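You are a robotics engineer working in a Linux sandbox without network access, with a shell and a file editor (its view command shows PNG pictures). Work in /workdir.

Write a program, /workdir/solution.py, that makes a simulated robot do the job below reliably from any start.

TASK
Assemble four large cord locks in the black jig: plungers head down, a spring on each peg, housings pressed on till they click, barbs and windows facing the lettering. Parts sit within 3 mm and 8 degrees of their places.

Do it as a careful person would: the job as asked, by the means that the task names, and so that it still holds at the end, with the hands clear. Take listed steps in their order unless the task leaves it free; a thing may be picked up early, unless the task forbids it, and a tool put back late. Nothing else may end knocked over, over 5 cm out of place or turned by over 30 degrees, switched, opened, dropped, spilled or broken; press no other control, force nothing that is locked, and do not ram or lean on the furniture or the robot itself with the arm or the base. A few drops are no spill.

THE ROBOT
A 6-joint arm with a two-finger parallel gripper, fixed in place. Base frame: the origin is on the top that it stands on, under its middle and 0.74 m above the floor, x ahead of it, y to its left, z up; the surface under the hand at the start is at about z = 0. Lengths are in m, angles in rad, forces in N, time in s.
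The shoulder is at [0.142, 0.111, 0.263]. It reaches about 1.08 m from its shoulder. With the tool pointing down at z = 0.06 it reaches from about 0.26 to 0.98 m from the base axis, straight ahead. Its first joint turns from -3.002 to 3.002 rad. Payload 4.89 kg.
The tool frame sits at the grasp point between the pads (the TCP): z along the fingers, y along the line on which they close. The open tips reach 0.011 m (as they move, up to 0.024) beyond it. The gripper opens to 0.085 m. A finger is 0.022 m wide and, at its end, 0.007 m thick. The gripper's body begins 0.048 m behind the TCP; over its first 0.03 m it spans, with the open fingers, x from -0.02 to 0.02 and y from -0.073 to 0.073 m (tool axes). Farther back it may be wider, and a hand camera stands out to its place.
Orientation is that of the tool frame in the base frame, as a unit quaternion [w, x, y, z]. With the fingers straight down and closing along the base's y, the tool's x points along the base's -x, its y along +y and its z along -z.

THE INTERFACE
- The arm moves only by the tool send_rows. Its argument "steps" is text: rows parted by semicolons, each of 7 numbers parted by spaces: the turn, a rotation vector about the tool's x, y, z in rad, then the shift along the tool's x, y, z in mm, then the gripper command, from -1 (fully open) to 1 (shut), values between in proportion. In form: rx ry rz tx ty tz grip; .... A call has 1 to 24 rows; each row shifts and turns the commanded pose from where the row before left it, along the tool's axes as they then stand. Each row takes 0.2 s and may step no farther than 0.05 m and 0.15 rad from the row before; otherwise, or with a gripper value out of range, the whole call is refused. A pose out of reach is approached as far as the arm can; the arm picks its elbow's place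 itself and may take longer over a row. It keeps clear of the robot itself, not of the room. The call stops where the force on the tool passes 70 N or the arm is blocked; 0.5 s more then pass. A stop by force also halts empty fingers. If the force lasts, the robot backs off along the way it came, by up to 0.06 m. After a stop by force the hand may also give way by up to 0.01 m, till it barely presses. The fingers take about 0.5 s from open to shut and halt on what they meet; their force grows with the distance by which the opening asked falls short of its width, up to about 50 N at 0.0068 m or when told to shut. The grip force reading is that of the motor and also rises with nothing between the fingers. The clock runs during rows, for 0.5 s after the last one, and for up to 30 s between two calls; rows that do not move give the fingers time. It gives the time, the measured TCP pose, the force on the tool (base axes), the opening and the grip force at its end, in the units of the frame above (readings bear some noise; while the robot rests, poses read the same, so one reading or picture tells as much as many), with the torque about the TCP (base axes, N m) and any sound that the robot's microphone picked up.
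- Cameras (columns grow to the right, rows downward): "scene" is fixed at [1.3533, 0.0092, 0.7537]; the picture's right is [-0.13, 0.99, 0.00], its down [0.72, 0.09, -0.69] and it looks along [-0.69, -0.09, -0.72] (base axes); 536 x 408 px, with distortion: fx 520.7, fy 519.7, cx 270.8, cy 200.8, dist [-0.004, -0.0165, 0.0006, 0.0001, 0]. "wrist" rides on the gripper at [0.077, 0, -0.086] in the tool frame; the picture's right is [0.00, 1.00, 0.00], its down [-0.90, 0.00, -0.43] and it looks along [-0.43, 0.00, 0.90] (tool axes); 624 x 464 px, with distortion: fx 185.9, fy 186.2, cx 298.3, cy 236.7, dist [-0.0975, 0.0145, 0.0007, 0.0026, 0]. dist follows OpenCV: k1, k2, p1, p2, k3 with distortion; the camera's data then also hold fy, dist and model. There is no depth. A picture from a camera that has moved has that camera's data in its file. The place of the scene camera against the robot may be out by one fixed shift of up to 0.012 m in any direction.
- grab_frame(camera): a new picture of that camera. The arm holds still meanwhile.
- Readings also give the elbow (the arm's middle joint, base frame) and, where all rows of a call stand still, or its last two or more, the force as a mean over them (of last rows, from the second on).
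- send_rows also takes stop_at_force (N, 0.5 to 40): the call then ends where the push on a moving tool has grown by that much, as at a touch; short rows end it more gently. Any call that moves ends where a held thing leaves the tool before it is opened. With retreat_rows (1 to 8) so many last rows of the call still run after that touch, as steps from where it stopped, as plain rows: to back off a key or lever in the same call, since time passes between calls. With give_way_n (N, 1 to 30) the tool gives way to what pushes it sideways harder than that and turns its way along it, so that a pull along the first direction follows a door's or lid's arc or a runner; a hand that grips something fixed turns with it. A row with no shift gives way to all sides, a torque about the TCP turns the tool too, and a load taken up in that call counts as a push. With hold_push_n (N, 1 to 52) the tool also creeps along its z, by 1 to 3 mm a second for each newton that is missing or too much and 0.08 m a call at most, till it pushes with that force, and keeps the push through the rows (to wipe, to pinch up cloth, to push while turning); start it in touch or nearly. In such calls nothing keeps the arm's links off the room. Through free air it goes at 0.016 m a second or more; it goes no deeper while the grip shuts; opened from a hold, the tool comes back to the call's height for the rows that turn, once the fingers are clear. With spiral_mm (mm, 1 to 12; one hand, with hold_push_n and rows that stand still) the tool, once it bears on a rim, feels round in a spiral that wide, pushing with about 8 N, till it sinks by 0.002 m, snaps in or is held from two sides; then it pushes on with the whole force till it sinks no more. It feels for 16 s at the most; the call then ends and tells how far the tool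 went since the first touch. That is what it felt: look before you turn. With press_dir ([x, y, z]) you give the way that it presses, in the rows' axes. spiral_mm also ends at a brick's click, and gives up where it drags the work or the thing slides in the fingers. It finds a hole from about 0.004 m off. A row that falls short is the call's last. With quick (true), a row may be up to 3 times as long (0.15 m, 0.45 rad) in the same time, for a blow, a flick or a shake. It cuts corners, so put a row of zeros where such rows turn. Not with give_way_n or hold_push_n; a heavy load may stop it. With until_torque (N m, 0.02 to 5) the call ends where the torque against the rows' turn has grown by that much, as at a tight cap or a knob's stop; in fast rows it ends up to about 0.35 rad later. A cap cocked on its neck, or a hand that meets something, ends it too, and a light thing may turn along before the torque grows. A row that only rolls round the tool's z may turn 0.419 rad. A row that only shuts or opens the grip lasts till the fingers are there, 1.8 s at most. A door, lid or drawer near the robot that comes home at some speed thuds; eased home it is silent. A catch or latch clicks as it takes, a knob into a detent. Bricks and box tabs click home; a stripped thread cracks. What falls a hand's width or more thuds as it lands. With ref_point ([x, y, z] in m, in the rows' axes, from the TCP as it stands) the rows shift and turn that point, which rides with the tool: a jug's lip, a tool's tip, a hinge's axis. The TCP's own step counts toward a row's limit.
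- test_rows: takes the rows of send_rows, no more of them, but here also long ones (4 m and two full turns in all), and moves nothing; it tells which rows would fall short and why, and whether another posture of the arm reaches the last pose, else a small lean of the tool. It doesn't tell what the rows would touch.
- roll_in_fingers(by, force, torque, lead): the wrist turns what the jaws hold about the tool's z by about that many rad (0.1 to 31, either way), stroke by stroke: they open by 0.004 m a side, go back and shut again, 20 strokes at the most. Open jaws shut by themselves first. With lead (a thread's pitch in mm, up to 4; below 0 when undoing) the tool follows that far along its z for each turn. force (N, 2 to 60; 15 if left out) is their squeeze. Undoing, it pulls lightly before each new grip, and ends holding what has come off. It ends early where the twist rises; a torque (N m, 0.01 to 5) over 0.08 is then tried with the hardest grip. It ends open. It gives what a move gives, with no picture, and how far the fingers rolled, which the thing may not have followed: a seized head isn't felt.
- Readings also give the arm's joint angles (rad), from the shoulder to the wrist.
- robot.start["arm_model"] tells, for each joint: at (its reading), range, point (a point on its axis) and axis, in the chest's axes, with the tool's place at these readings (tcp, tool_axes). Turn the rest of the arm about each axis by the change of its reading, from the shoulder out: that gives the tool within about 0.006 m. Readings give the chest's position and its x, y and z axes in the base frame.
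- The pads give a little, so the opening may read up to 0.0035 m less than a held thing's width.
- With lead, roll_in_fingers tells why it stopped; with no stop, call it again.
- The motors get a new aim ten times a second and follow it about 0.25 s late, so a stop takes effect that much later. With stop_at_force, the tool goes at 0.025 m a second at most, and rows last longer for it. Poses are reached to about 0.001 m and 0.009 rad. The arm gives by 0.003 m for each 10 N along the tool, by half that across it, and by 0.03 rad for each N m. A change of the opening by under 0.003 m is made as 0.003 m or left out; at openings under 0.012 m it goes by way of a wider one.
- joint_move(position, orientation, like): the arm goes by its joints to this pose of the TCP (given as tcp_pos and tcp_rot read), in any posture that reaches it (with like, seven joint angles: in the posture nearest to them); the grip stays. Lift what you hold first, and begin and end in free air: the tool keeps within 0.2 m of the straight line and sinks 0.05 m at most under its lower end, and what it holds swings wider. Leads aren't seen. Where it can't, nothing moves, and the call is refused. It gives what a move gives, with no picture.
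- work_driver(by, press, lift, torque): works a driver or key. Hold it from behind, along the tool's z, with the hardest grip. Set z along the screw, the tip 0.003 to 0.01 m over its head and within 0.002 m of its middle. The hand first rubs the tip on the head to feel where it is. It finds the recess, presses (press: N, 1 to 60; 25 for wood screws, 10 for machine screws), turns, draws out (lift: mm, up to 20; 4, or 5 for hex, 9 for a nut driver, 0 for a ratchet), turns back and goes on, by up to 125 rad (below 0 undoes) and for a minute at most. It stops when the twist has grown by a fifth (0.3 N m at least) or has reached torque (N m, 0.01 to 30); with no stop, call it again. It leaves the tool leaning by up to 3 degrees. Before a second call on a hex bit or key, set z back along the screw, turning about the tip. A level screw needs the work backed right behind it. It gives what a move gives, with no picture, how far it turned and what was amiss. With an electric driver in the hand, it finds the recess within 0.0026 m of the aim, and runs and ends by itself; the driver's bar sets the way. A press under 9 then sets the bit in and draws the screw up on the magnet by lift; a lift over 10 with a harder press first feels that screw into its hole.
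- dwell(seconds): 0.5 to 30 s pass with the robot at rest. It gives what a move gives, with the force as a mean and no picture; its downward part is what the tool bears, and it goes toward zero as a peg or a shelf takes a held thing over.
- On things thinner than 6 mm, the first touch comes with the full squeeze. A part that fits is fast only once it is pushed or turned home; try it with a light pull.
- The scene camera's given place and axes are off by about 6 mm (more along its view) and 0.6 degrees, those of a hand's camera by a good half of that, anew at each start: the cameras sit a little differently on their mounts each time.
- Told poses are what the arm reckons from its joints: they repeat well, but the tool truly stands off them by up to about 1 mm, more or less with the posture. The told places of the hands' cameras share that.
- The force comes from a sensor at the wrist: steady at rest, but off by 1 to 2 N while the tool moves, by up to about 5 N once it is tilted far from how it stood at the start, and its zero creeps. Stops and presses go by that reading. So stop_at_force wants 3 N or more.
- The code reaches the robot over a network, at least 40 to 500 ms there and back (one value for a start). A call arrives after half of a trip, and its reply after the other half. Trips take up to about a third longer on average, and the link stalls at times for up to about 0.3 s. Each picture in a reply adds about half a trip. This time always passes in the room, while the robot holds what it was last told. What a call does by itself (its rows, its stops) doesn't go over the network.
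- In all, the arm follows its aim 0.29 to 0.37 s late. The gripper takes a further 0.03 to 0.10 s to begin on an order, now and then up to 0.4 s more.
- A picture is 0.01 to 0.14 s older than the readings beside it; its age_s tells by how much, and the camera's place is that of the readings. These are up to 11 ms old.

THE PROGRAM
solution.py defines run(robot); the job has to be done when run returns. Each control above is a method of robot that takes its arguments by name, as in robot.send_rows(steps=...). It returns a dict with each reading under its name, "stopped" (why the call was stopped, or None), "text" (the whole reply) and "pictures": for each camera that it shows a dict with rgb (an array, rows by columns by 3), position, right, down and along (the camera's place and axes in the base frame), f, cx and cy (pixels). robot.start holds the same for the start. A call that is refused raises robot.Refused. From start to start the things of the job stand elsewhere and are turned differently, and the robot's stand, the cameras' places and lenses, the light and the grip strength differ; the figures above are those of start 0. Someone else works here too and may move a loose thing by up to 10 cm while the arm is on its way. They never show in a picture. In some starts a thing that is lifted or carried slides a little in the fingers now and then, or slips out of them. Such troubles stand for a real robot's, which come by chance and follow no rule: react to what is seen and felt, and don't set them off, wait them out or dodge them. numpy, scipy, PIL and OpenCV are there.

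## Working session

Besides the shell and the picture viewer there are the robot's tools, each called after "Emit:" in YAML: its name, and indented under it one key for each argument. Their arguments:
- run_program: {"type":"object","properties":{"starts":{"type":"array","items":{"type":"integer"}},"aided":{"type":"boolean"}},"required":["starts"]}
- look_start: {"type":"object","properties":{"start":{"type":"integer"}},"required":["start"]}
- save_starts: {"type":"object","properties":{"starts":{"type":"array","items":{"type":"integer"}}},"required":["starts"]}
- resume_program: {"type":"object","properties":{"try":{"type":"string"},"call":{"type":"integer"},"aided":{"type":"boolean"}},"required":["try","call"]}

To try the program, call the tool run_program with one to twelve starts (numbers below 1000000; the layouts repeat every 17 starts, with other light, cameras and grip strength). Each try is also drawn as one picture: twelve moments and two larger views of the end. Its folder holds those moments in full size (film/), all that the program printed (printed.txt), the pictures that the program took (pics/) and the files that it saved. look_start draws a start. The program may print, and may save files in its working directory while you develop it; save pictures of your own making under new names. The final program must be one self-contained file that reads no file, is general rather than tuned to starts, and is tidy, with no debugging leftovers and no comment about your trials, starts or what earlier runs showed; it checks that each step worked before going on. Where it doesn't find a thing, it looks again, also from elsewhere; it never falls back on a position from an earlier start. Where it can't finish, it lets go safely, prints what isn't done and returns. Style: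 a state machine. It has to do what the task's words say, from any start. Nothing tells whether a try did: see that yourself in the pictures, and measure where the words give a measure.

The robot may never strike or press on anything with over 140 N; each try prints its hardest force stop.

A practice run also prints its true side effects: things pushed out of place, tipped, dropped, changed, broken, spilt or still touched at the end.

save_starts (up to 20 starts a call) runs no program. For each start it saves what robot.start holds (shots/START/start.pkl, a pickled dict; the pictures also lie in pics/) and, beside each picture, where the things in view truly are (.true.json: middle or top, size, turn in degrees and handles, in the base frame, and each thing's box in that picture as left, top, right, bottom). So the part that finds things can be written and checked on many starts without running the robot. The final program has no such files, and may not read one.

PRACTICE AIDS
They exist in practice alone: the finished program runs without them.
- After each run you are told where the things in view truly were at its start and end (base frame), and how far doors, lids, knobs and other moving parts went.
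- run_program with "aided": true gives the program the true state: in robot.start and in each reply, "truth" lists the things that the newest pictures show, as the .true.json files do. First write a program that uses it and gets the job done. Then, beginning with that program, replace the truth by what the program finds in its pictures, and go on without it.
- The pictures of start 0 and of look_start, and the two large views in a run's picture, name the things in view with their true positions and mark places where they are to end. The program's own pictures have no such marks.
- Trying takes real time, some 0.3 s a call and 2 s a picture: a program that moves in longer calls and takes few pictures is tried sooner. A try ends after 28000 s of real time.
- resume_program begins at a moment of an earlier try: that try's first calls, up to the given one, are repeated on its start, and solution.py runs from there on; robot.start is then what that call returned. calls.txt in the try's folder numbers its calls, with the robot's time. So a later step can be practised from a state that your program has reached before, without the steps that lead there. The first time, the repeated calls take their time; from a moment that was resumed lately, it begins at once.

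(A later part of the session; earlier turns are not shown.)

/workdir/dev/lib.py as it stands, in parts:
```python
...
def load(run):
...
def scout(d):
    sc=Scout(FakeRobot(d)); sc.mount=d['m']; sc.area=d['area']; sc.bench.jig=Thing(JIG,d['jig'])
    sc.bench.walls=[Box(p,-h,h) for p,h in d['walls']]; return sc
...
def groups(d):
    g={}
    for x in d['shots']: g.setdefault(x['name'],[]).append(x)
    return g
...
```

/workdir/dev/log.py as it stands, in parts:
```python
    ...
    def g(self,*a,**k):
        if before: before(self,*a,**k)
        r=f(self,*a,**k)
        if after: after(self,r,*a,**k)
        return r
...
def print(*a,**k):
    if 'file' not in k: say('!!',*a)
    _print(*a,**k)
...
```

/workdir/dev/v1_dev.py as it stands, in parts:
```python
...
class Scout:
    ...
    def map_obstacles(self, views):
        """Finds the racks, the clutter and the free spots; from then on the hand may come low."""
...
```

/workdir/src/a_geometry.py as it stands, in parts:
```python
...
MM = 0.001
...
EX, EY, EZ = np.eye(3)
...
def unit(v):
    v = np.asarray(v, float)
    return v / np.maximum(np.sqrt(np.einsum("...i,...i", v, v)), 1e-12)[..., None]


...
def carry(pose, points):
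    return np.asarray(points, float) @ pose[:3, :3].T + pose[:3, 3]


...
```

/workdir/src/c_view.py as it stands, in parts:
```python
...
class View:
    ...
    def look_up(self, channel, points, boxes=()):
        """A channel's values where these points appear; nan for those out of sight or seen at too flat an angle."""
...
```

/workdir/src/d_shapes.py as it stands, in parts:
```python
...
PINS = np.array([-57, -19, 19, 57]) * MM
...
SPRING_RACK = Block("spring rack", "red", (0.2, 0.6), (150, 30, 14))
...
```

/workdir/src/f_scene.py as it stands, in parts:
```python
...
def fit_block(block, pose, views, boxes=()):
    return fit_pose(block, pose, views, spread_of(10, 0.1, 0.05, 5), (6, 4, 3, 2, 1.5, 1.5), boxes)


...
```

```bash
cd /workdir && cat src/i_hands.py src/j_job.py; cat dev/rec.py dev/log.py dev/lib.py dev/t_spr.py dev/sub.py
```

```text
# ---------------------------------------------------------------- handling the parts

OVERHANG = 0.016


class Worker(Scout):
    """Picks parts up, sets them down and fits them."""

    def __init__(self, robot):
        super().__init__(robot)
        self.load = None

    def check_load(self):
        part, grasp = self.load
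        if not -2 * MM < self.arm.width - grasp.width < 1.6 * MM:
            raise Setback(f"the {part.shape.name} is not in the fingers as it should be")

    def still_there(self, part):
        view = self.snap()
        seen = fit_pose(part.shape, part.pose, [view], spread_of(3, 0.2, 1, 8), boxes=self.bench.boxes())
        return seen.agreement > 0.25 and np.linalg.norm(seen.place - part.place) < 2.5 * MM

    def pick(self, part, grasp):
        arm, tool = self.arm, grasp.tool(part.pose)
        hover = nudge(tool, np.r_[grasp.away * 0.035, 0, 0, 0])
        arm.set_opening(grasp.opening)
        self.travel(hover)
        if part.shape is not SPRING and not self.still_there(part):
            raise Setback(f"the {part.shape.name} has moved")
        if not arm.settle(hover) or arm.feel(tool, 4, stride=2 * MM) > 1.5 * MM:
            raise Setback("something is in the way of the fingers")
        level = 0.0
        if underside(tool, grasp.width) < 2 * MM and arm.feel(raised(tool, -2.5 * MM - underside(tool, grasp.opening)), 3):
            level = underside(arm.pose, grasp.opening)
        if underside(tool, grasp.width) < 2 * MM:
            arm.settle(raised(tool, level))
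        miss = gap(arm.pose, raised(tool, level))[:3] @ tool[:3, :3]
        grasp.held = shift(miss[0], 0, miss[2]) @ grasp.held
        arm.set_opening(0.0)
        self.load = part, grasp
        self.check_load()
        self.bench.loose.remove(part)
        arm.move(raised(arm.aim, 0.02))

    def carry_to(self, tool):
        self.travel(tool, OVERHANG)
        self.check_load()

    def release(self):
        arm, (_, grasp) = self.arm, self.load
        arm.set_opening(grasp.opening)
        self.load = None
        arm.back_off(EZ, 0.04)

    def set_down(self, target):
        """Lowers the held part till it touches the table, and lets go."""
        arm, (part, grasp) = self.arm, self.load
        tool = grasp.tool(target)
        self.carry_to(raised(tool, 0.035))
        left = arm.feel(raised(tool, 6 * MM), 3, stride=2 * MM)
        if left > 4 * MM:
            self.bench.spots = self.bench.spots[np.linalg.norm(self.bench.spots - target[:3, 3], axis=1) > 0.08]
            raise Setback("the free spot is taken")
        if not left:
            arm.feel(raised(tool, -5 * MM), 3)
        self.release()
        part.pose = target
        self.bench.loose.append(part)

    def seat(self, target):
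        """Lowers the held part into its place, feeling around for it where it stops short."""
        arm, (part, grasp) = self.arm, self.load
        shape, tool = part.shape, grasp.tool(target)
        self.carry_to(raised(tool, shape.entry + 8 * MM))
        for offset in shape.search:
            goal = shift(*self.bench.jig.pose[:3, :2] @ offset * MM) @ tool
            if not arm.settle(raised(goal, shape.entry)):
                raise Setback("stopped above the jig")
            left = arm.feel(raised(goal, -2 * MM), shape.seat_force, stride=1.25 * MM)
            self.check_load()
            if left - 2 * MM < shape.seat_play:
                self.release()
                return
        raise Setback(f"the {shape.name} does not go in")

    def check_seated(self, part, seat):
        """Measures a plunger or housing in the jig. True if it sits well and faces the lettering."""
        views, boxes = [], self.bench.jig.boxes()
        for leans in part.shape.looks:
            views += self.views_around(seat, leans)
            seen = fit_pose(part.shape, seat, views, spread_of(2, 2, 8, 8), (4, 3, 2, 1.5, 1, 1), boxes)
            lead = read_marks(seen, views, boxes)
            if lead > 1.2:
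                break
        part.pose, part.agreement, miss = seen.pose, seen.agreement, gap(seat, seen.pose)
        return seen.agreement > 0.4 and np.linalg.norm(miss[:3]) < 2.2 * MM and np.linalg.norm(miss[3:]) < 6 * DEG

    def free_hand(self):
        """Gets the hand clear and empty; what it still holds is set down on the table."""
        arm = self.arm
        if self.load and (self.load[0] in self.bench.loose or arm.width < 2 * MM):
            self.release()
        arm.back_off(EZ, max(0.005, TRAVEL_HEIGHT + OVERHANG - underside(arm.aim, arm.opening)))
        if self.load:
            part, grasp = self.load
            part.pose = arm.pose @ grasp.held
            rests = sorted(part.shape.upright() + part.shape.flat(), key=lambda rest: slant(-grasp.tool(rest)[:3, 2]))
            target = self.bench.free_place(part, grasp, rests[0])
            if target is None:
                raise Setback("no free spot")
            self.set_down(target)

    def touch_top(self, place, height):
        """Feels down with shut fingers. Gives the height at which they meet something, at most 4 mm below the one expected."""
        arm = self.arm
        tool = tool_pose(np.r_[place[:2], height + tip_reach(0)], self.handy_yaw(self.bench.jig.pose))
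        arm.set_opening(0.0)
        self.travel(raised(tool, 0.012))
        arm.settle(raised(tool, 8 * MM))
        arm.feel(raised(tool, -4 * MM), 3)
        return underside(arm.pose, 0.0)

    def press(self, housing):
        """Presses on a housing, harder and harder, till it clicks."""
        arm, before = self.arm, self.arm.snaps
        self.touch_top(housing.place, housing.place[2] + HOUSING.half[2])
        for force in (20, 32, 44, 52, 52):
            if arm.snaps == before:
                arm.push(force)
        arm.back_off(EZ, 0.04)
        return arm.snaps > before


# ---------------------------------------------------------------- the job

class State(Enum):
    FIND_JIG = auto()
    CALIBRATE = auto()
    SURVEY = auto()
    CHOOSE = auto()
    INSPECT = auto()
    STAND_UP = auto()
    FIT = auto()
    CHECK = auto()
    PRESS = auto()
    RECOVER = auto()
    FINISH = auto()


class Job:
    """The state machine. Each state has a method of its name that does its step and gives the next state."""
    ORDER = (PLUNGER, SPRING, HOUSING)
    MOST_SETBACKS, MOST_STEPS, MOST_VAIN_SURVEYS = 30, 500, 4

    def __init__(self, robot):
        self.worker = Worker(robot)
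        self.arm, self.bench = self.worker.arm, self.worker.bench
        self.locks = [[] for _ in SLOTS]
        self.clicked = set()
        self.slot, self.part, self.plan = 0, None, None
        self.trouble_places = []
        self.setbacks = self.vain_surveys = 0
        self.bare_pins = set()

    def run(self):
        state = State.FIND_JIG
        for _ in range(self.MOST_STEPS):
            if state is State.FINISH:
                break
            try:
                state = getattr(self, state.name.lower())()
            except (Setback, self.arm.robot.Refused) as setback:
                print(f"{state.name.lower()}: {setback}")
                self.setbacks += 1
                state = State.RECOVER if self.setbacks <= self.MOST_SETBACKS else State.FINISH
        self.finish()

    def find_jig(self):
        arm, worker = self.arm, self.worker
        arm.move(raised(arm.aim, max(0.0, 0.31 - arm.aim[2, 3])))
        for camera in ("scene", "wrist"):
            if any(worker.spot_jig(guess) for _, guess in jig_candidates(View(arm.picture(camera)))):
                return State.CALIBRATE
        return State.FINISH

    def calibrate(self):
        worker, jig = self.worker, self.bench.jig
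        views = worker.overview(wide=False)
        worker.map_obstacles(views)
        close = worker.jig_views()
        worker.calibrate_on(views + close, (10, 8, 6, 4, 3, 2, 1.5))
        for _ in range(2):
            worker.map_table(views)
            worker.calibrate_on(views + close, (3, 2, 1.5, 1, 1))
        jig.pose = jig.pose @ shift(slot_offset(jig, close))
        if lettering_contrast(jig, close) < 0:
            jig.pose = jig.pose @ turn(EZ * np.pi)
        self.note_springs()
        return State.CHOOSE

    def survey(self):
        self.worker.map_table(self.worker.overview(wide=self.vain_surveys % 2 == 1))
        self.note_springs()
        self.vain_surveys += 1
        return State.CHOOSE

    def note_springs(self):
        for rack in self.bench.racks:
            if rack.shape is SPRING_RACK:
                if rack.pose[:3, 0] @ self.worker.area[:3, 0] < 0:
                    rack.pose = rack.pose @ turn(EZ * np.pi)
                self.bench.loose += [Thing(SPRING, rack.pose @ on_table(x, 0, np.pi / 2, 0.023), merit=0.7)
                                     for x in PINS if round(x / MM) not in self.bare_pins]

    def choose(self):
        """All plungers come first, then all springs, then all housings."""
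        self.slot = min(range(len(SLOTS)), key=lambda slot: len(self.locks[slot]) + (slot in self.clicked))
        lock = self.locks[self.slot]
        if len(lock) == len(self.ORDER):
            return State.FINISH if self.slot in self.clicked else State.PRESS
        shape = self.ORDER[len(lock)]

        def promise(part):
            troubles = sum(np.linalg.norm(part.place - place) < 0.03 for place in self.trouble_places)
            return part.merit - 0.15 * troubles - 0.5 * (part.shape is not shape)

        parts = [part for part in self.bench.loose if part.shape is shape or shape is not SPRING and part.merit < 0.6]
        if not parts:
            return State.SURVEY if self.vain_surveys < self.MOST_VAIN_SURVEYS else State.FINISH
        self.part = max(parts, key=promise)
        if self.part.shape is not shape:
            self.part = Thing(shape, self.part.pose)
        return State.INSPECT

    def seat_pose(self, shape):
        jig, lock = self.bench.jig, self.locks[self.slot]
        place = lock[0].place if lock else carry(jig.pose, (SLOTS[self.slot], 0, 0))
        return on_table(*place[:2], heading(jig.pose), shape.seat_height)

    def inspect(self):
        """Looks closely at the chosen part, and plans how to handle it."""
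        worker, bench = self.worker, self.bench
        self.trouble_places.append(self.part.place)
        part = self.part = worker.inspect_spring(self.part) if self.part.shape is SPRING else worker.inspect(self.part)
        seat = self.seat_pose(part.shape)
        if is_upright(part):
            part.pose = on_table(*part.place[:2], heading(part.pose), part.place[2])
            seats = [(0.0, seat), (0.0, seat @ turn(EZ * np.pi))] if part.shape is SPRING else [(0.0, seat)]
            self.plan = bench.plan_fitting(part, straight_grasps(part), seats)
            if self.plan:
                return State.FIT
        self.plan = (bench.plan_set_down(part, part.shape.upright(), 1.5 * MM)
                     or bench.plan_set_down(part, part.shape.flat(), -1 * MM))
        if not self.plan:
            raise Setback(f"no room to take the {part.shape.name}")
        return State.STAND_UP

    def stand_up(self):
        grasp, target = self.plan
        self.worker.pick(self.part, grasp)
        self.worker.set_down(target)
        return State.INSPECT

    def fit(self):
        grasp, target = self.plan
        if self.part.shape is SPRING:
            rack = next(rack for rack in self.bench.racks if rack.shape is SPRING_RACK)
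            self.bare_pins.add(round(carry(inverse(rack.pose), self.part.place)[0] / MM))
        self.worker.pick(self.part, grasp)
        snaps = self.arm.snaps
        self.worker.seat(target)
        if self.arm.snaps > snaps and self.part.shape is HOUSING:
            self.clicked.add(self.slot)
        self.part.pose = target
        self.bench.fitted.append(self.part)
        return State.CHECK

    def check(self):
        """Makes sure that the part just fitted sits in its place, the right way round."""
        worker, part, seat = self.worker, self.part, self.seat_pose(self.part.shape)
        if part.shape is SPRING:
            top = worker.touch_top(seat[:3, 3], seat[2, 3] + SPRING.half[2])
            self.arm.back_off(EZ, 0.03)
            seated = abs(top - seat[2, 3] - SPRING.half[2]) < 3 * MM
        else:
            seated = worker.check_seated(part, seat)
        if not seated:
            self.bench.fitted.remove(part)
            self.bench.loose.append(part)
            raise Setback(f"the {part.shape.name} does not sit as it should")
        self.locks[self.slot].append(part)
        self.vain_surveys = 0
        return State.PRESS if part.shape is HOUSING and self.slot not in self.clicked else State.CHOOSE

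    def press(self):
        if not self.worker.press(self.locks[self.slot][-1]):
            raise Setback("the housing does not click")
        self.clicked.add(self.slot)
        return State.CHOOSE

    def recover(self):
        self.worker.free_hand()
        return State.SURVEY

    def finish(self):
        self.worker.free_hand()
        self.arm.back_off(EZ, 0.08)
        for slot, lock in enumerate(self.locks):
            if slot not in self.clicked:
                missing = ", ".join(shape.name for shape in self.ORDER[len(lock):]) or "the click"
                print(f"Not done: lock {slot + 1} lacks {missing}.")


def run(robot):
    Job(robot).run()


# ---- development recorder
import pickle, time
np.set_printoptions(precision=2,suppress=True,linewidth=170)
def show(p): return '[%s | %s]'%(' '.join('%.1f'%v for v in p[:3,3]/MM),' '.join('%.1f'%v for v in Rotation.from_matrix(p[:3,:3]).as_euler('ZYX',degrees=True)))
MAXCALLS=1400
class Rec:
    def __init__(s,robot):
        s.r=robot; s.start=robot.start; s.Refused=robot.Refused; s.shots=[]; s.tag=''; s.last=robot.start; s.truth=robot.start.get('truth'); s.calls=0; s.known=[]; s.ready=False
    def send_rows(s,**k):
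        if s.calls>MAXCALLS: raise RuntimeError('call cap')
        s.last=s.r.send_rows(**k); s.calls+=1; return s.last
    def grab_frame(s,**k):
        r=s.r.grab_frame(**k); s.truth=r.get('truth'); s.calls+=1
        s.shots.append(dict(name=s.tag,pic=r['pictures'][k['camera']],truth=s.truth,call=s.calls,read={a:b for a,b in s.last.items() if a not in('truth','pictures','text')}))
        for t in s.truth or []:
            if not any(n==t['name'] and np.linalg.norm(np.subtract(c,t['centre']))<.004 for n,c in s.known):
                if s.ready and not s.tag.startswith('hand') and (t['centre'][2]<.026 or 'lock' not in t['name']): say('NEW',t['name'],t['centre'],t.get('yaw'),t.get('tilt'))
                s.known.append((t['name'],t['centre']))
        return r
    def __getattr__(s,n): return getattr(s.r,n)
    def save(s,**extra): pickle.dump(dict(shots=s.shots,**extra),open('data.pkl','wb'))
def _wrap(cls,name,before=None,after=None):
    f=getattr(cls,name)
    def g(self,*a,**k):
        if before: before(self,*a,**k)
        r=f(self,*a,**k)
        if after: after(self,r,*a,**k)
        return r
    setattr(cls,name,g)
G={}
def say(*a): print('%4d %4.0f'%(G['R'].calls,G['R'].last['t']),*a,file=G['log'],flush=True)
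def near(kind,p):
    T=[t for t in G['R'].truth or [] if t['name']=='large lock '+kind]
    if not T: return 'no truth'
    t=min(T,key=lambda t:np.linalg.norm(p-t['centre'])); return 'true %s y%d t%d d%s'%(np.round(np.array(t['centre'])*1000).astype(int),t['yaw'],t['tilt'],np.round((t['centre']-p)/MM,1))
def mid(shape,pose): return carry(pose,[0,0,.0016 if shape is PLUNGER else 0])
for n in [s.name.lower() for s in State]:
    _wrap(Job,n,before=lambda j,n=n:(setattr(G['R'],'tag','%s%d'%(n,G['R'].calls)),say('==',n,j.slot,j.part and j.part.shape.name) if n not in('choose','inspect','check') else 0))
_wrap(Job,'calibrate',after=lambda j,r:say('jig',show(j.bench.jig.pose),'mount',show(j.worker.mount.offset),[(p.shape.name[0],round(float(p.merit),2)) for p in j.bench.loose]))
_wrap(Job,'calibrate',after=lambda j,r:setattr(G['R'],'ready',True))
_wrap(Job,'survey',after=lambda j,r:say([(p.shape.name[0],round(float(p.merit),2),*np.round(p.place[:2]/MM).astype(int).tolist()) for p in j.bench.loose]))
_wrap(Scout,'inspect',after=lambda w,p,_:say('insp',p.shape.name,show(p.pose),'%.2f'%p.merit,'lead %.1f'%G['lead'],near(p.shape.name,mid(p.shape,p.pose))))
_rm=read_marks
def read_marks(*a): G['lead']=_rm(*a); return G['lead']
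_fp=fit_pose
def fit_pose(*a,**k): G['fit']=_fp(*a,**k); return G['fit']
def _gr(w,p,g):
    t=g.tool(p.pose); say('pick w%.1f o%.1f'%(g.width/MM,g.opening/MM),'tilt %.0f'%(slant(-t[:3,2])/DEG),'camz %.2f'%t[2,0],'held',show(g.held),'under %.1f'%(underside(t,g.width)/MM))
def _inhand(w,tag):
    p,g=w.load; G['R'].tag='hand_'+tag; v=w.snap(); G['R'].shots[-1].update(held=g.held.copy(),kind=p.shape.name); pose=w.arm.pose@g.held
    say('  ',tag,'w %.1f'%(w.arm.width/MM),show(pose),near(p.shape.name,mid(p.shape,pose)))
_wrap(Worker,'pick',before=_gr,after=lambda w,r,p,g:_inhand(w,'lifted'))
_wrap(Worker,'carry_to',after=lambda w,r,t:_inhand(w,'carried'))
_wrap(Worker,'still_there',after=lambda w,r,p:say('   there',r,'%.2f'%G['fit'].agreement,(G['fit'].place-p.place)/MM))
_wrap(Arm,'feel',after=lambda a,r,goal,*x,**k:say('   feel left %.1f'%(r/MM),'under %.1f'%(underside(a.pose,max(a.opening,round(a.width,3)))/MM),'xy',gap(goal,a.pose)[:2]/MM,'F',a.force,a.reading.get('heard') or '') if r else 0)
_wrap(Arm,'push',after=lambda a,r,f:say('   push',f,'under %.1f'%(underside(a.pose,0)/MM),a.force,a.reading.get('heard')))
_wrap(Arm,'follow',after=lambda a,r,*x,**k:say('   STOP',a.reading['stopped'],[l for l in a.reading['text'].split('\n') if 'reach' in l],'w %.1f'%(a.width/MM),a.reading.get('heard')) if not r and ('stop_at_force' not in k or 'force on the tool chang' not in str(a.reading['stopped'])) else (say('   heard',a.reading['heard']) if a.reading.get('heard') else 0))
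_wrap(Worker,'check_seated',after=lambda w,r,p,seat:say('seated',r,show(inverse(seat)@p.pose),'%.2f'%p.agreement,'lead %.1f'%G['lead'],near(p.shape.name,mid(p.shape,p.pose))))
_print=print
def print(*a,**k):
    if 'file' not in k: say('!!',*a)
    _print(*a,**k)
def run(robot):
    R=G['R']=Rec(robot); G['log']=open('log.txt','w'); job=Job(R); job.MOST_SETBACKS=SETBACKS; t=time.process_time()
    try: job.run()
    finally:
        b=job.bench; print('clicked',len(job.clicked),'setbacks',job.setbacks,'cpu %d'%(time.process_time()-t))
        print('calls',R.calls,'pics',len(R.shots),'t %d'%R.last['t']); R.save(mount=job.worker.mount.offset,jig=b.jig and b.jig.pose,area=job.worker.area,walls=[(w.pose,w.half) for w in b.walls],start={k:v for k,v in robot.start.items() if k!='pictures'})
SETBACKS=5
import glob,pickle,json,sys,time
for f in sorted(glob.glob('/workdir/src/*.py')): exec(compile(open(f).read(),f,'exec'))
def loadpic(f):
    d=json.load(open(f[:-4]+'.json')); d={k:(np.array(v) if isinstance(v,list) else v) for k,v in d.items()}
    d['rgb']=cv2.imread(f)[:,:,::-1].copy(); return d
def tile(ims,cols,out='/tmp/m.png'):
    ims=[np.clip(i,0,255).astype(np.uint8) for i in ims]; ims=[i if i.ndim==3 else np.dstack([i]*3) for i in ims]
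    h=max(i.shape[0] for i in ims);w=max(i.shape[1] for i in ims)
    ims=[cv2.copyMakeBorder(i,0,h-i.shape[0],0,w-i.shape[1],0) for i in ims]
    while len(ims)%cols: ims.append(ims[0]*0)
    cv2.imwrite(out,np.vstack([np.hstack(ims[i:i+cols]) for i in range(0,len(ims),cols)])[:,:,::-1])
np.set_printoptions(precision=2,suppress=True,linewidth=160)
def he0():
    m=Mount(); x=np.load('/workdir/dev/he0.npy'); m.correct(np.r_[x[3:],x[:3]]); return m
def pv(f,m,op=0.085): return View(pickle.load(open(f,'rb'))['pictures']['wrist'],m,op)
def overlay(view,items,size=300,pad=8,boxes=(),center=None,gamma=1):
    E=[find_edges(view,s,p,0.0015,boxes) for s,p in items]
    uv=np.vstack([view.project(e.points) for e in E]) if center is None else view.project(center)
    if len(uv)==0: return np.zeros((size,size,3),np.uint8)
    lo=np.clip(uv.min(0)-pad,0,None);hi=np.minimum(uv.max(0)+pad,view.rgb.shape[1::-1]);sc=size/max((hi-lo).max(),1)
    M=np.array([[sc,0,-lo[0]*sc],[0,sc,-lo[1]*sc]])
    im=cv2.warpAffine((255*(view.rgb/255)**gamma).astype(np.uint8),M,tuple(np.maximum(((hi-lo)*sc).astype(int),1).tolist()),flags=cv2.INTER_CUBIC)
    for e in E:
        for p,q,w in zip(view.project(e.points),view.project(e.points+e.offset[:,None]*e.outward),e.weight):
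            a=tuple(((p-lo)*sc).round().astype(int).tolist());b=tuple(((q-lo)*sc).round().astype(int).tolist())
            if w>.2: cv2.line(im,a,b,(255,0,255),1)
            cv2.circle(im,a,1,(0,255,0) if w>.2 else (255,0,0),-1)
    return im
def show(p): return '[%s | %s]'%(' '.join('%.2f'%v for v in p[:3,3]/MM),' '.join('%.1f'%v for v in Rotation.from_matrix(p[:3,:3]).as_euler('ZYX',degrees=True)))
STARTS=(0,1,3,6,9,11,13,14,15)
def dataset(s):
    d=pickle.load(open(f'/workdir/runs/008_start{s}/data.pkl','rb')); m=Mount()
    return d,m,{x['name']:View(x['pic'],m,0.085) for x in d['shots']}
def shots(run):
    return {x['name']:x for x in pickle.load(open(glob.glob(f'/workdir/runs/{run}*/data.pkl')[0],'rb'))}
def crop(x,c=(298,290),r=70,sc=4):
    im=x['pic']['rgb'] if isinstance(x,dict) else x
    im=np.asarray(im)[max(c[1]-r,0):c[1]+r,max(c[0]-r,0):c[0]+r]
    return cv2.resize(im,None,fx=sc,fy=sc,interpolation=cv2.INTER_CUBIC)
def drawbox(im,view,box,sc=1,col=(0,255,0),off=(0,0)):
    import itertools
    C=np.array(list(itertools.product((-1,1),repeat=3)))
    for a in C:
        for b in C:
            if np.abs(a-b).sum()==2 and tuple(a)<tuple(b):
                uv=view.project(carry(box.pose,np.linspace(a,b,12)*box.half)); uv=uv[uv[:,0]>-900]
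                if len(uv)>1: cv2.polylines(im,[(((uv-off)+.5)*sc).astype(np.int32)],False,col,1)
def truthparts(d):
    out=[]
    for t in d['truth']:
        if t['name']=='large lock plunger' and t['tilt']==0: out.append((PLUNGER,on_table(*t['centre'][:2],t['yaw']*DEG,.01075)))
        if t['name']=='large lock housing' and t['tilt']==90 and t['centre'][2]<.0075: out.append((HOUSING,on_table(*t['centre'][:2],t['yaw']*DEG,.007)@turn(EX*np.pi/2)))
    return out
def calibrated(s):
    import os
    d,m,V=dataset(s); f=f'/workdir/dev/cal{s}.pkl'
    if os.path.exists(f): m.offset,jig=pickle.load(open(f,'rb')); return d,m,V,jig
    cv=[V[k] for k in ('c0','c1','c2','c3','c4','c5')]
    plan=Plan(d['jig'],(-.17,-.08),(.17,.08),2*MM)
    sc,p=find_block(JIG,plan,cv[:3],heading(d['jig'])+np.arange(-8,9,2)*DEG)
    things=[[JIG,p,spread_of(10,.2,.05,5)]]
    calibrate(m,things,cv+[V['s1'],V['s2']],(8,6,4,3,2,1.5,1.5,1,1))
    things+=[[sh,p,spread_of(3,.2,1,5)] for sh,p in truthparts(d)]
    calibrate(m,things,list(V.values()),(3,2,1.5,1,1,1))
    pickle.dump((m.offset,things[0][1]),open(f,'wb')); return d,m,V,things[0][1]
def load(run):
    d=pickle.load(open(glob.glob(f'/workdir/runs/{run}/data.pkl')[0],'rb')); m=Mount(); m.offset=d['mount']
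    if glob.glob(f'/workdir/runs/{run}/cal.pkl'): m.offset,d['jig']=pickle.load(open(f'/workdir/runs/{run}/cal.pkl','rb'))
    for x in d['shots']: x['view']=View(x['pic'],m,x['read']['gripper_width'])
    d['m']=m; T={}
    for x in d['shots']:
        if x['name'] in('high','over','jig'):
            for t in x['truth'] or []: T[(t['name'],tuple(t['centre']))]=t
    d['truth']=list(T.values()); return d
def vs(d,*names): return [x['view'] for x in d['shots'] if x['name'] in names]
class FakeRobot:
    def __init__(s,d): s.start=d['start']
def scout(d):
    sc=Scout(FakeRobot(d)); sc.mount=d['m']; sc.area=d['area']; sc.bench.jig=Thing(JIG,d['jig'])
    sc.bench.walls=[Box(p,-h,h) for p,h in d['walls']]; return sc
def judge(th,truth):
    T=[t for t in truth if t['name'] in('large lock plunger','large lock housing')]
    t=min(T,key=lambda t:np.linalg.norm(th.place-t['centre'])); c=carry(th.pose,[0,0,.0016 if th.shape is PLUNGER else 0])
    tilt=np.degrees(np.arccos(np.clip(th.pose[2,2],-1,1)))
    ok=th.shape.name in t['name'] and np.linalg.norm(c-t['centre'])<.0025 and min(abs(tilt-t['tilt']),abs(180-tilt-t['tilt']) if th.shape is HOUSING else 99)<7
    return ok,'%s %.2f(%.2f) d%s tilt %.0f/%d %s'%(th.shape.name[0].upper(),th.merit,th.agreement,np.round((c-t['centre'])/MM,1),tilt,t['tilt'],t['name'][11]),np.linalg.norm(c-t['centre'])
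def vcrop(v,c,r=.03,size=200,gain=1):
    uv=v.project(np.array([c,c+v.pose[:3,0]*r])); k=np.linalg.norm(uv[1]-uv[0]); sc=size/2/k
    M=np.array([[sc,0,size/2-uv[0,0]*sc],[0,sc,size/2-uv[0,1]*sc]]); return cv2.warpAffine(v.rgb*gain,M,(size,size),flags=cv2.INTER_CUBIC)
def groups(d):
    g={}
    for x in d['shots']: g.setdefault(x['name'],[]).append(x)
    return g
def springs_of(d):
    T={}
    for x in d['shots']:
        if x['name']=='after':
            for t in x['truth']:
                if t['name']=='large lock spring': T[tuple(np.round(t['centre'],2))]=t
    return list(T.values())
exec(open('/workdir/dev/lib.py').read())
def jd(s,T):
    t=min(T,key=lambda t:np.linalg.norm(s.place-t['centre'])); e=(s.place-t['centre'])/MM
    if np.linalg.norm(e)>8: return 'x%.2f@%s'%(s.merit,np.round(s.place/MM).astype(int))
    return 'OK %.2f %s tilt %.0f/%d%s'%(s.merit,np.round(e,1),slant(s.pose[:3,2])/DEG,t['tilt'],' yaw %.0f/%d'%(heading(s.pose)/DEG,t['yaw']) if t['tilt'] else '')
for run in sys.argv[1].split(','):
    d=load(run); g=groups(d); sc=scout(d); b=sc.bench; T=springs_of(d); V=[x['view'] for x in g['after']]
    sc.map_table(V); t0=time.time()
    F=find_springs(Plan(sc.area,(-.48,-.39),(.48,.39),2*MM),V,b,16); print(run,'%.1fs'%(time.time()-t0),'; '.join(jd(s,T) for s in F))
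    for i,t in enumerate(T):
        t0=time.time(); F=find_springs(Plan(on_table(*t['centre'][:2],0),(-.04,-.04),(.04,.04),1*MM),[x['view'] for x in g['spring%d'%i]],b,4)
        print('   close %.1fs'%(time.time()-t0),'; '.join(jd(s,T) for s in F))
    for i in range(4):
        V=[x['view'] for x in g['pin%d'%i]]; rack=next(r for r in b.racks if r.shape is SPRING_RACK); r=fit_block(SPRING_RACK,rack.pose,V)
        p=min(carry(r.pose,np.c_[PINS,0*PINS,0*PINS+.023]),key=lambda p:np.linalg.norm(p-V[1].eye))
        F=find_springs(Plan(on_table(*p[:2],0),(-.02,-.02),(.02,.02),1*MM),V,b,2)
        print('   pin',[(round(float(s.merit),2),np.round((s.place-p)@V[1].tool[:3,:3]/MM,1).tolist(),int(slant(s.pose[:3,2])/DEG)) for s in F],end='')
    print()
def sub(f,*pairs):
    s=open(f).read()
    for a,b in pairs:
        assert s.count(a)==1,(f,a,s.count(a)); s=s.replace(a,b)
    open(f,'w').write(s)
```

```bash
cd /workdir && cat dev/e20.py && cat > dev/t_pin.py <<'EOF'
exec(open('/workdir/dev/lib.py').read())
def topped(p,V,boxes):
    out=[]
    for v in V:
        s=unit(p-v.eye)
        if s[2]<-0.95 or np.linalg.norm(p-v.eye)>0.36: continue
        ac=unit(np.cross(s,EZ))
        pts=p+np.linspace(4.5,8,5)[:,None,None]*MM*EZ+np.array([-5.5,-1,0,1,5.5])[:,None]*MM*ac
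        w=v.look_up('white',pts)
        if np.isfinite(w).all(): w=w.mean(0); out.append(w[1:4].mean()-max(w[0],w[4]))
    return out
for run in sys.argv[1].split(','):
    d=load(run); g=groups(d); sc=scout(d); b=sc.bench
    for tag in ('calibrate6','after'):
        V=[x['view'] for x in g[tag]][:12]; sc.map_obstacles(V); rack=next(r for r in b.racks if r.shape is SPRING_RACK)
        print(run,tag,[np.round(topped(p,V,[]),2).tolist() for p in carry(rack.pose,np.c_[PINS,0*PINS,0*PINS+.023])])
    for i in range(4):
        V=[x['view'] for x in g['pin%d'%i]]; r=fit_block(SPRING_RACK,rack.pose,V)
        print('  pin',i,[np.round(topped(p,V,[]),2).tolist() for p in carry(r.pose,np.c_[PINS,0*PINS,0*PINS+.023])])
EOF
python dev/t_pin.py 022_start2,022_start4,022_start5
```

```text
def run(robot):
    R=G['R']=Rec(robot); G['log']=open('log.txt','w'); job=Job(R); w=job.worker; arm=w.arm; b=job.bench
    try:
        job.find_jig(); job.calibrate()
        rack=next(r for r in b.racks if r.shape is SPRING_RACK)
        springs=[p for p in b.loose if p.shape is SPRING]
        free=b.spots[np.argmin(np.linalg.norm(b.spots-rack.place,axis=1))]
        wood=[r for r in b.racks if r.shape is not SPRING_RACK]; wood=min(wood,key=lambda r:np.linalg.norm(r.place-rack.place))
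        for i,(sp,where,speed) in enumerate(zip(springs,[free,carry(b.jig.pose,(.052,.005,0)),carry(rack.pose,(-.038,0,0)),wood.place],[.014,.008,0.001,.014])):
            R.tag='pin%d'%i; w.inspect_spring(sp); sp.pose=on_table(*sp.place[:2],heading(sp.pose),sp.place[2])
            seat=job.seat_pose(SPRING); plan=b.plan_fitting(sp,straight_grasps(sp),[(0,seat),(0,seat@turn(EZ*np.pi))])
            if not plan: print('no plan',i); continue
            w.pick(sp,plan[0]); t=arm.aim.copy(); u=unit(np.r_[where[:2]-t[:2,3],0])
            t[:3,3]=np.r_[where[:2],.065+.0243]-u*speed*4.5; w.travel(t)
            rows=[]
            for k in range(8): rows.append(' '.join('%.4f'%v for v in (0,0,0,*(u*speed/MM)@t[:3,:3],1 if k<3 else .5)))
            arm.reading=R.send_rows(steps='; '.join(rows)); arm.aim=arm.pose; arm.opening=.02; w.load=None
            say('dropped at',where,arm.reading.get('heard'),arm.reading['stopped'])
        R.tag='after'; w.overview(False); T={}
        for x in R.shots:
            if x['name']=='after':
                for t in x['truth']:
                    if t['name']=='large lock spring': T[tuple(np.round(t['centre'],2))]=t
        w.lowest=.034
        for i,t in enumerate(T.values()):
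            print(t['centre'],t['yaw'],t['tilt']); R.tag='spring%d'%i
            w.views_around(on_table(*t['centre'][:2],t['yaw']*DEG,t['centre'][2]),[(0,-30),(0,0),(0,30)],distance=.09)
    finally:
        R.save(mount=w.mount.offset,jig=b.jig.pose,area=w.area,walls=[(x.pose,x.half) for x in b.walls],start={k:v for k,v in robot.start.items() if k!='pictures'})
022_start2 calibrate6 [[0.5400000214576721, 1.2200000286102295, 2.200000047683716, 1.309999942779541, 0.699999988079071], [1.940000057220459, 1.1100000143051147, 0.8999999761581421], [1.7999999523162842, 0.6700000166893005, 0.8299999833106995], [0.8299999833106995, 1.5700000524520874, 0.5299999713897705]]
022_start2 after [[-0.10000000149011612, -0.03999999910593033, 0.019999999552965164, 0.009999999776482582], [0.019999999552965164, -0.5099999904632568], [0.009999999776482582, -0.09000000357627869], [0.05999999865889549, 0.07999999821186066]]
  pin 0 [[0.7799999713897705, 1.4800000190734863], [0.699999988079071, 1.090000033378601, 1.2999999523162842], [1.2899999618530273], [1.1399999856948853]]
  pin 1 [[-0.05000000074505806, -0.03999999910593033], [0.8399999737739563, 0.9800000190734863], [0.9200000166893005, 1.0800000429153442, 0.9900000095367432], [1.1100000143051147]]
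  pin 2 [[], [-0.05000000074505806, -0.029999999329447746], [0.8199999928474426, 1.5700000524520874], [0.9200000166893005, 1.1100000143051147, 1.2799999713897705]]
  pin 3 [[], [], [-0.07999999821186066, -0.03999999910593033], [0.9599999785423279, 1.4900000095367432]]
022_start4 calibrate6 [[1.5199999809265137, 0.18000000715255737, 0.75, 0.30000001192092896], [1.559999942779541, 0.4099999964237213, 0.8799999952316284, 1.8700000047683716, 0.6399999856948853, 0.4399999976158142], [1.0, 1.2300000190734863, 0.5099999904632568, 0.6100000143051147, 1.9500000476837158], [1.1100000143051147, 0.8799999952316284]]
022_start4 after [[-0.009999999776482582, -0.25, -0.20000000298023224], [0.009999999776482582, -0.10999999940395355, -0.3499999940395355, -0.009999999776482582], [-0.03999999910593033, 0.10999999940395355, -0.11999999731779099, -0.5099999904632568, -0.009999999776482582], [-0.18000000715255737, 0.009999999776482582]]
  pin 0 [[1.1799999475479126], [1.2000000476837158], [0.9599999785423279, 1.3300000429153442, 1.3200000524520874], [0.9700000286102295, 1.3799999952316284]]
  pin 1 [[0.9800000190734863], [0.9300000071525574, 1.1699999570846558, 1.1699999570846558], [0.699999988079071, 1.159999966621399], [-0.03999999910593033, -0.09000000357627869]]
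  pin 2 [[0.9599999785423279, 1.2400000095367432, 1.100000023841858], [0.6800000071525574, 1.1399999856948853], [-0.029999999329447746, -0.05999999865889549], []]
  pin 3 [[0.7900000214576721, 1.3700000047683716], [-0.03999999910593033, -0.029999999329447746], [], []]
022_start5 calibrate6 [[0.75, 1.0, 1.7000000476837158, 1.1100000143051147, 0.699999988079071], [1.0, 1.8700000047683716, 0.8299999833106995, 0.6200000047683716], [1.0700000524520874, 1.909999966621399, 0.8399999737739563], [0.7799999713897705, 1.6200000047683716, 0.6100000143051147]]
022_start5 after [[-0.05999999865889549, -0.029999999329447746, -0.05000000074505806, -0.0], [-0.11999999731779099, 0.029999999329447746, -0.029999999329447746], [-0.11999999731779099, 0.05999999865889549, -0.019999999552965164], [-0.1599999964237213, 0.05999999865889549, -0.009999999776482582]]
  pin 0 [[0.9300000071525574, 1.1200000047683716], [0.8100000023841858, 0.9399999976158142], [1.1299999952316284], [0.7900000214576721]]
  pin 1 [[-0.019999999552965164, 0.019999999552965164, -0.009999999776482582], [0.6899999976158142, 1.0099999904632568], [0.8299999833106995, 0.9900000095367432], [1.0199999809265137]]
  pin 2 [[], [-0.03999999910593033, -0.029999999329447746, -0.05000000074505806], [0.7300000190734863, 1.1100000143051147], [1.0299999713897705, 1.0099999904632568]]
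  pin 3 [[], [], [-0.019999999552965164, -0.009999999776482582, -0.009999999776482582], [0.7900000214576721, 0.9300000071525574]]
```

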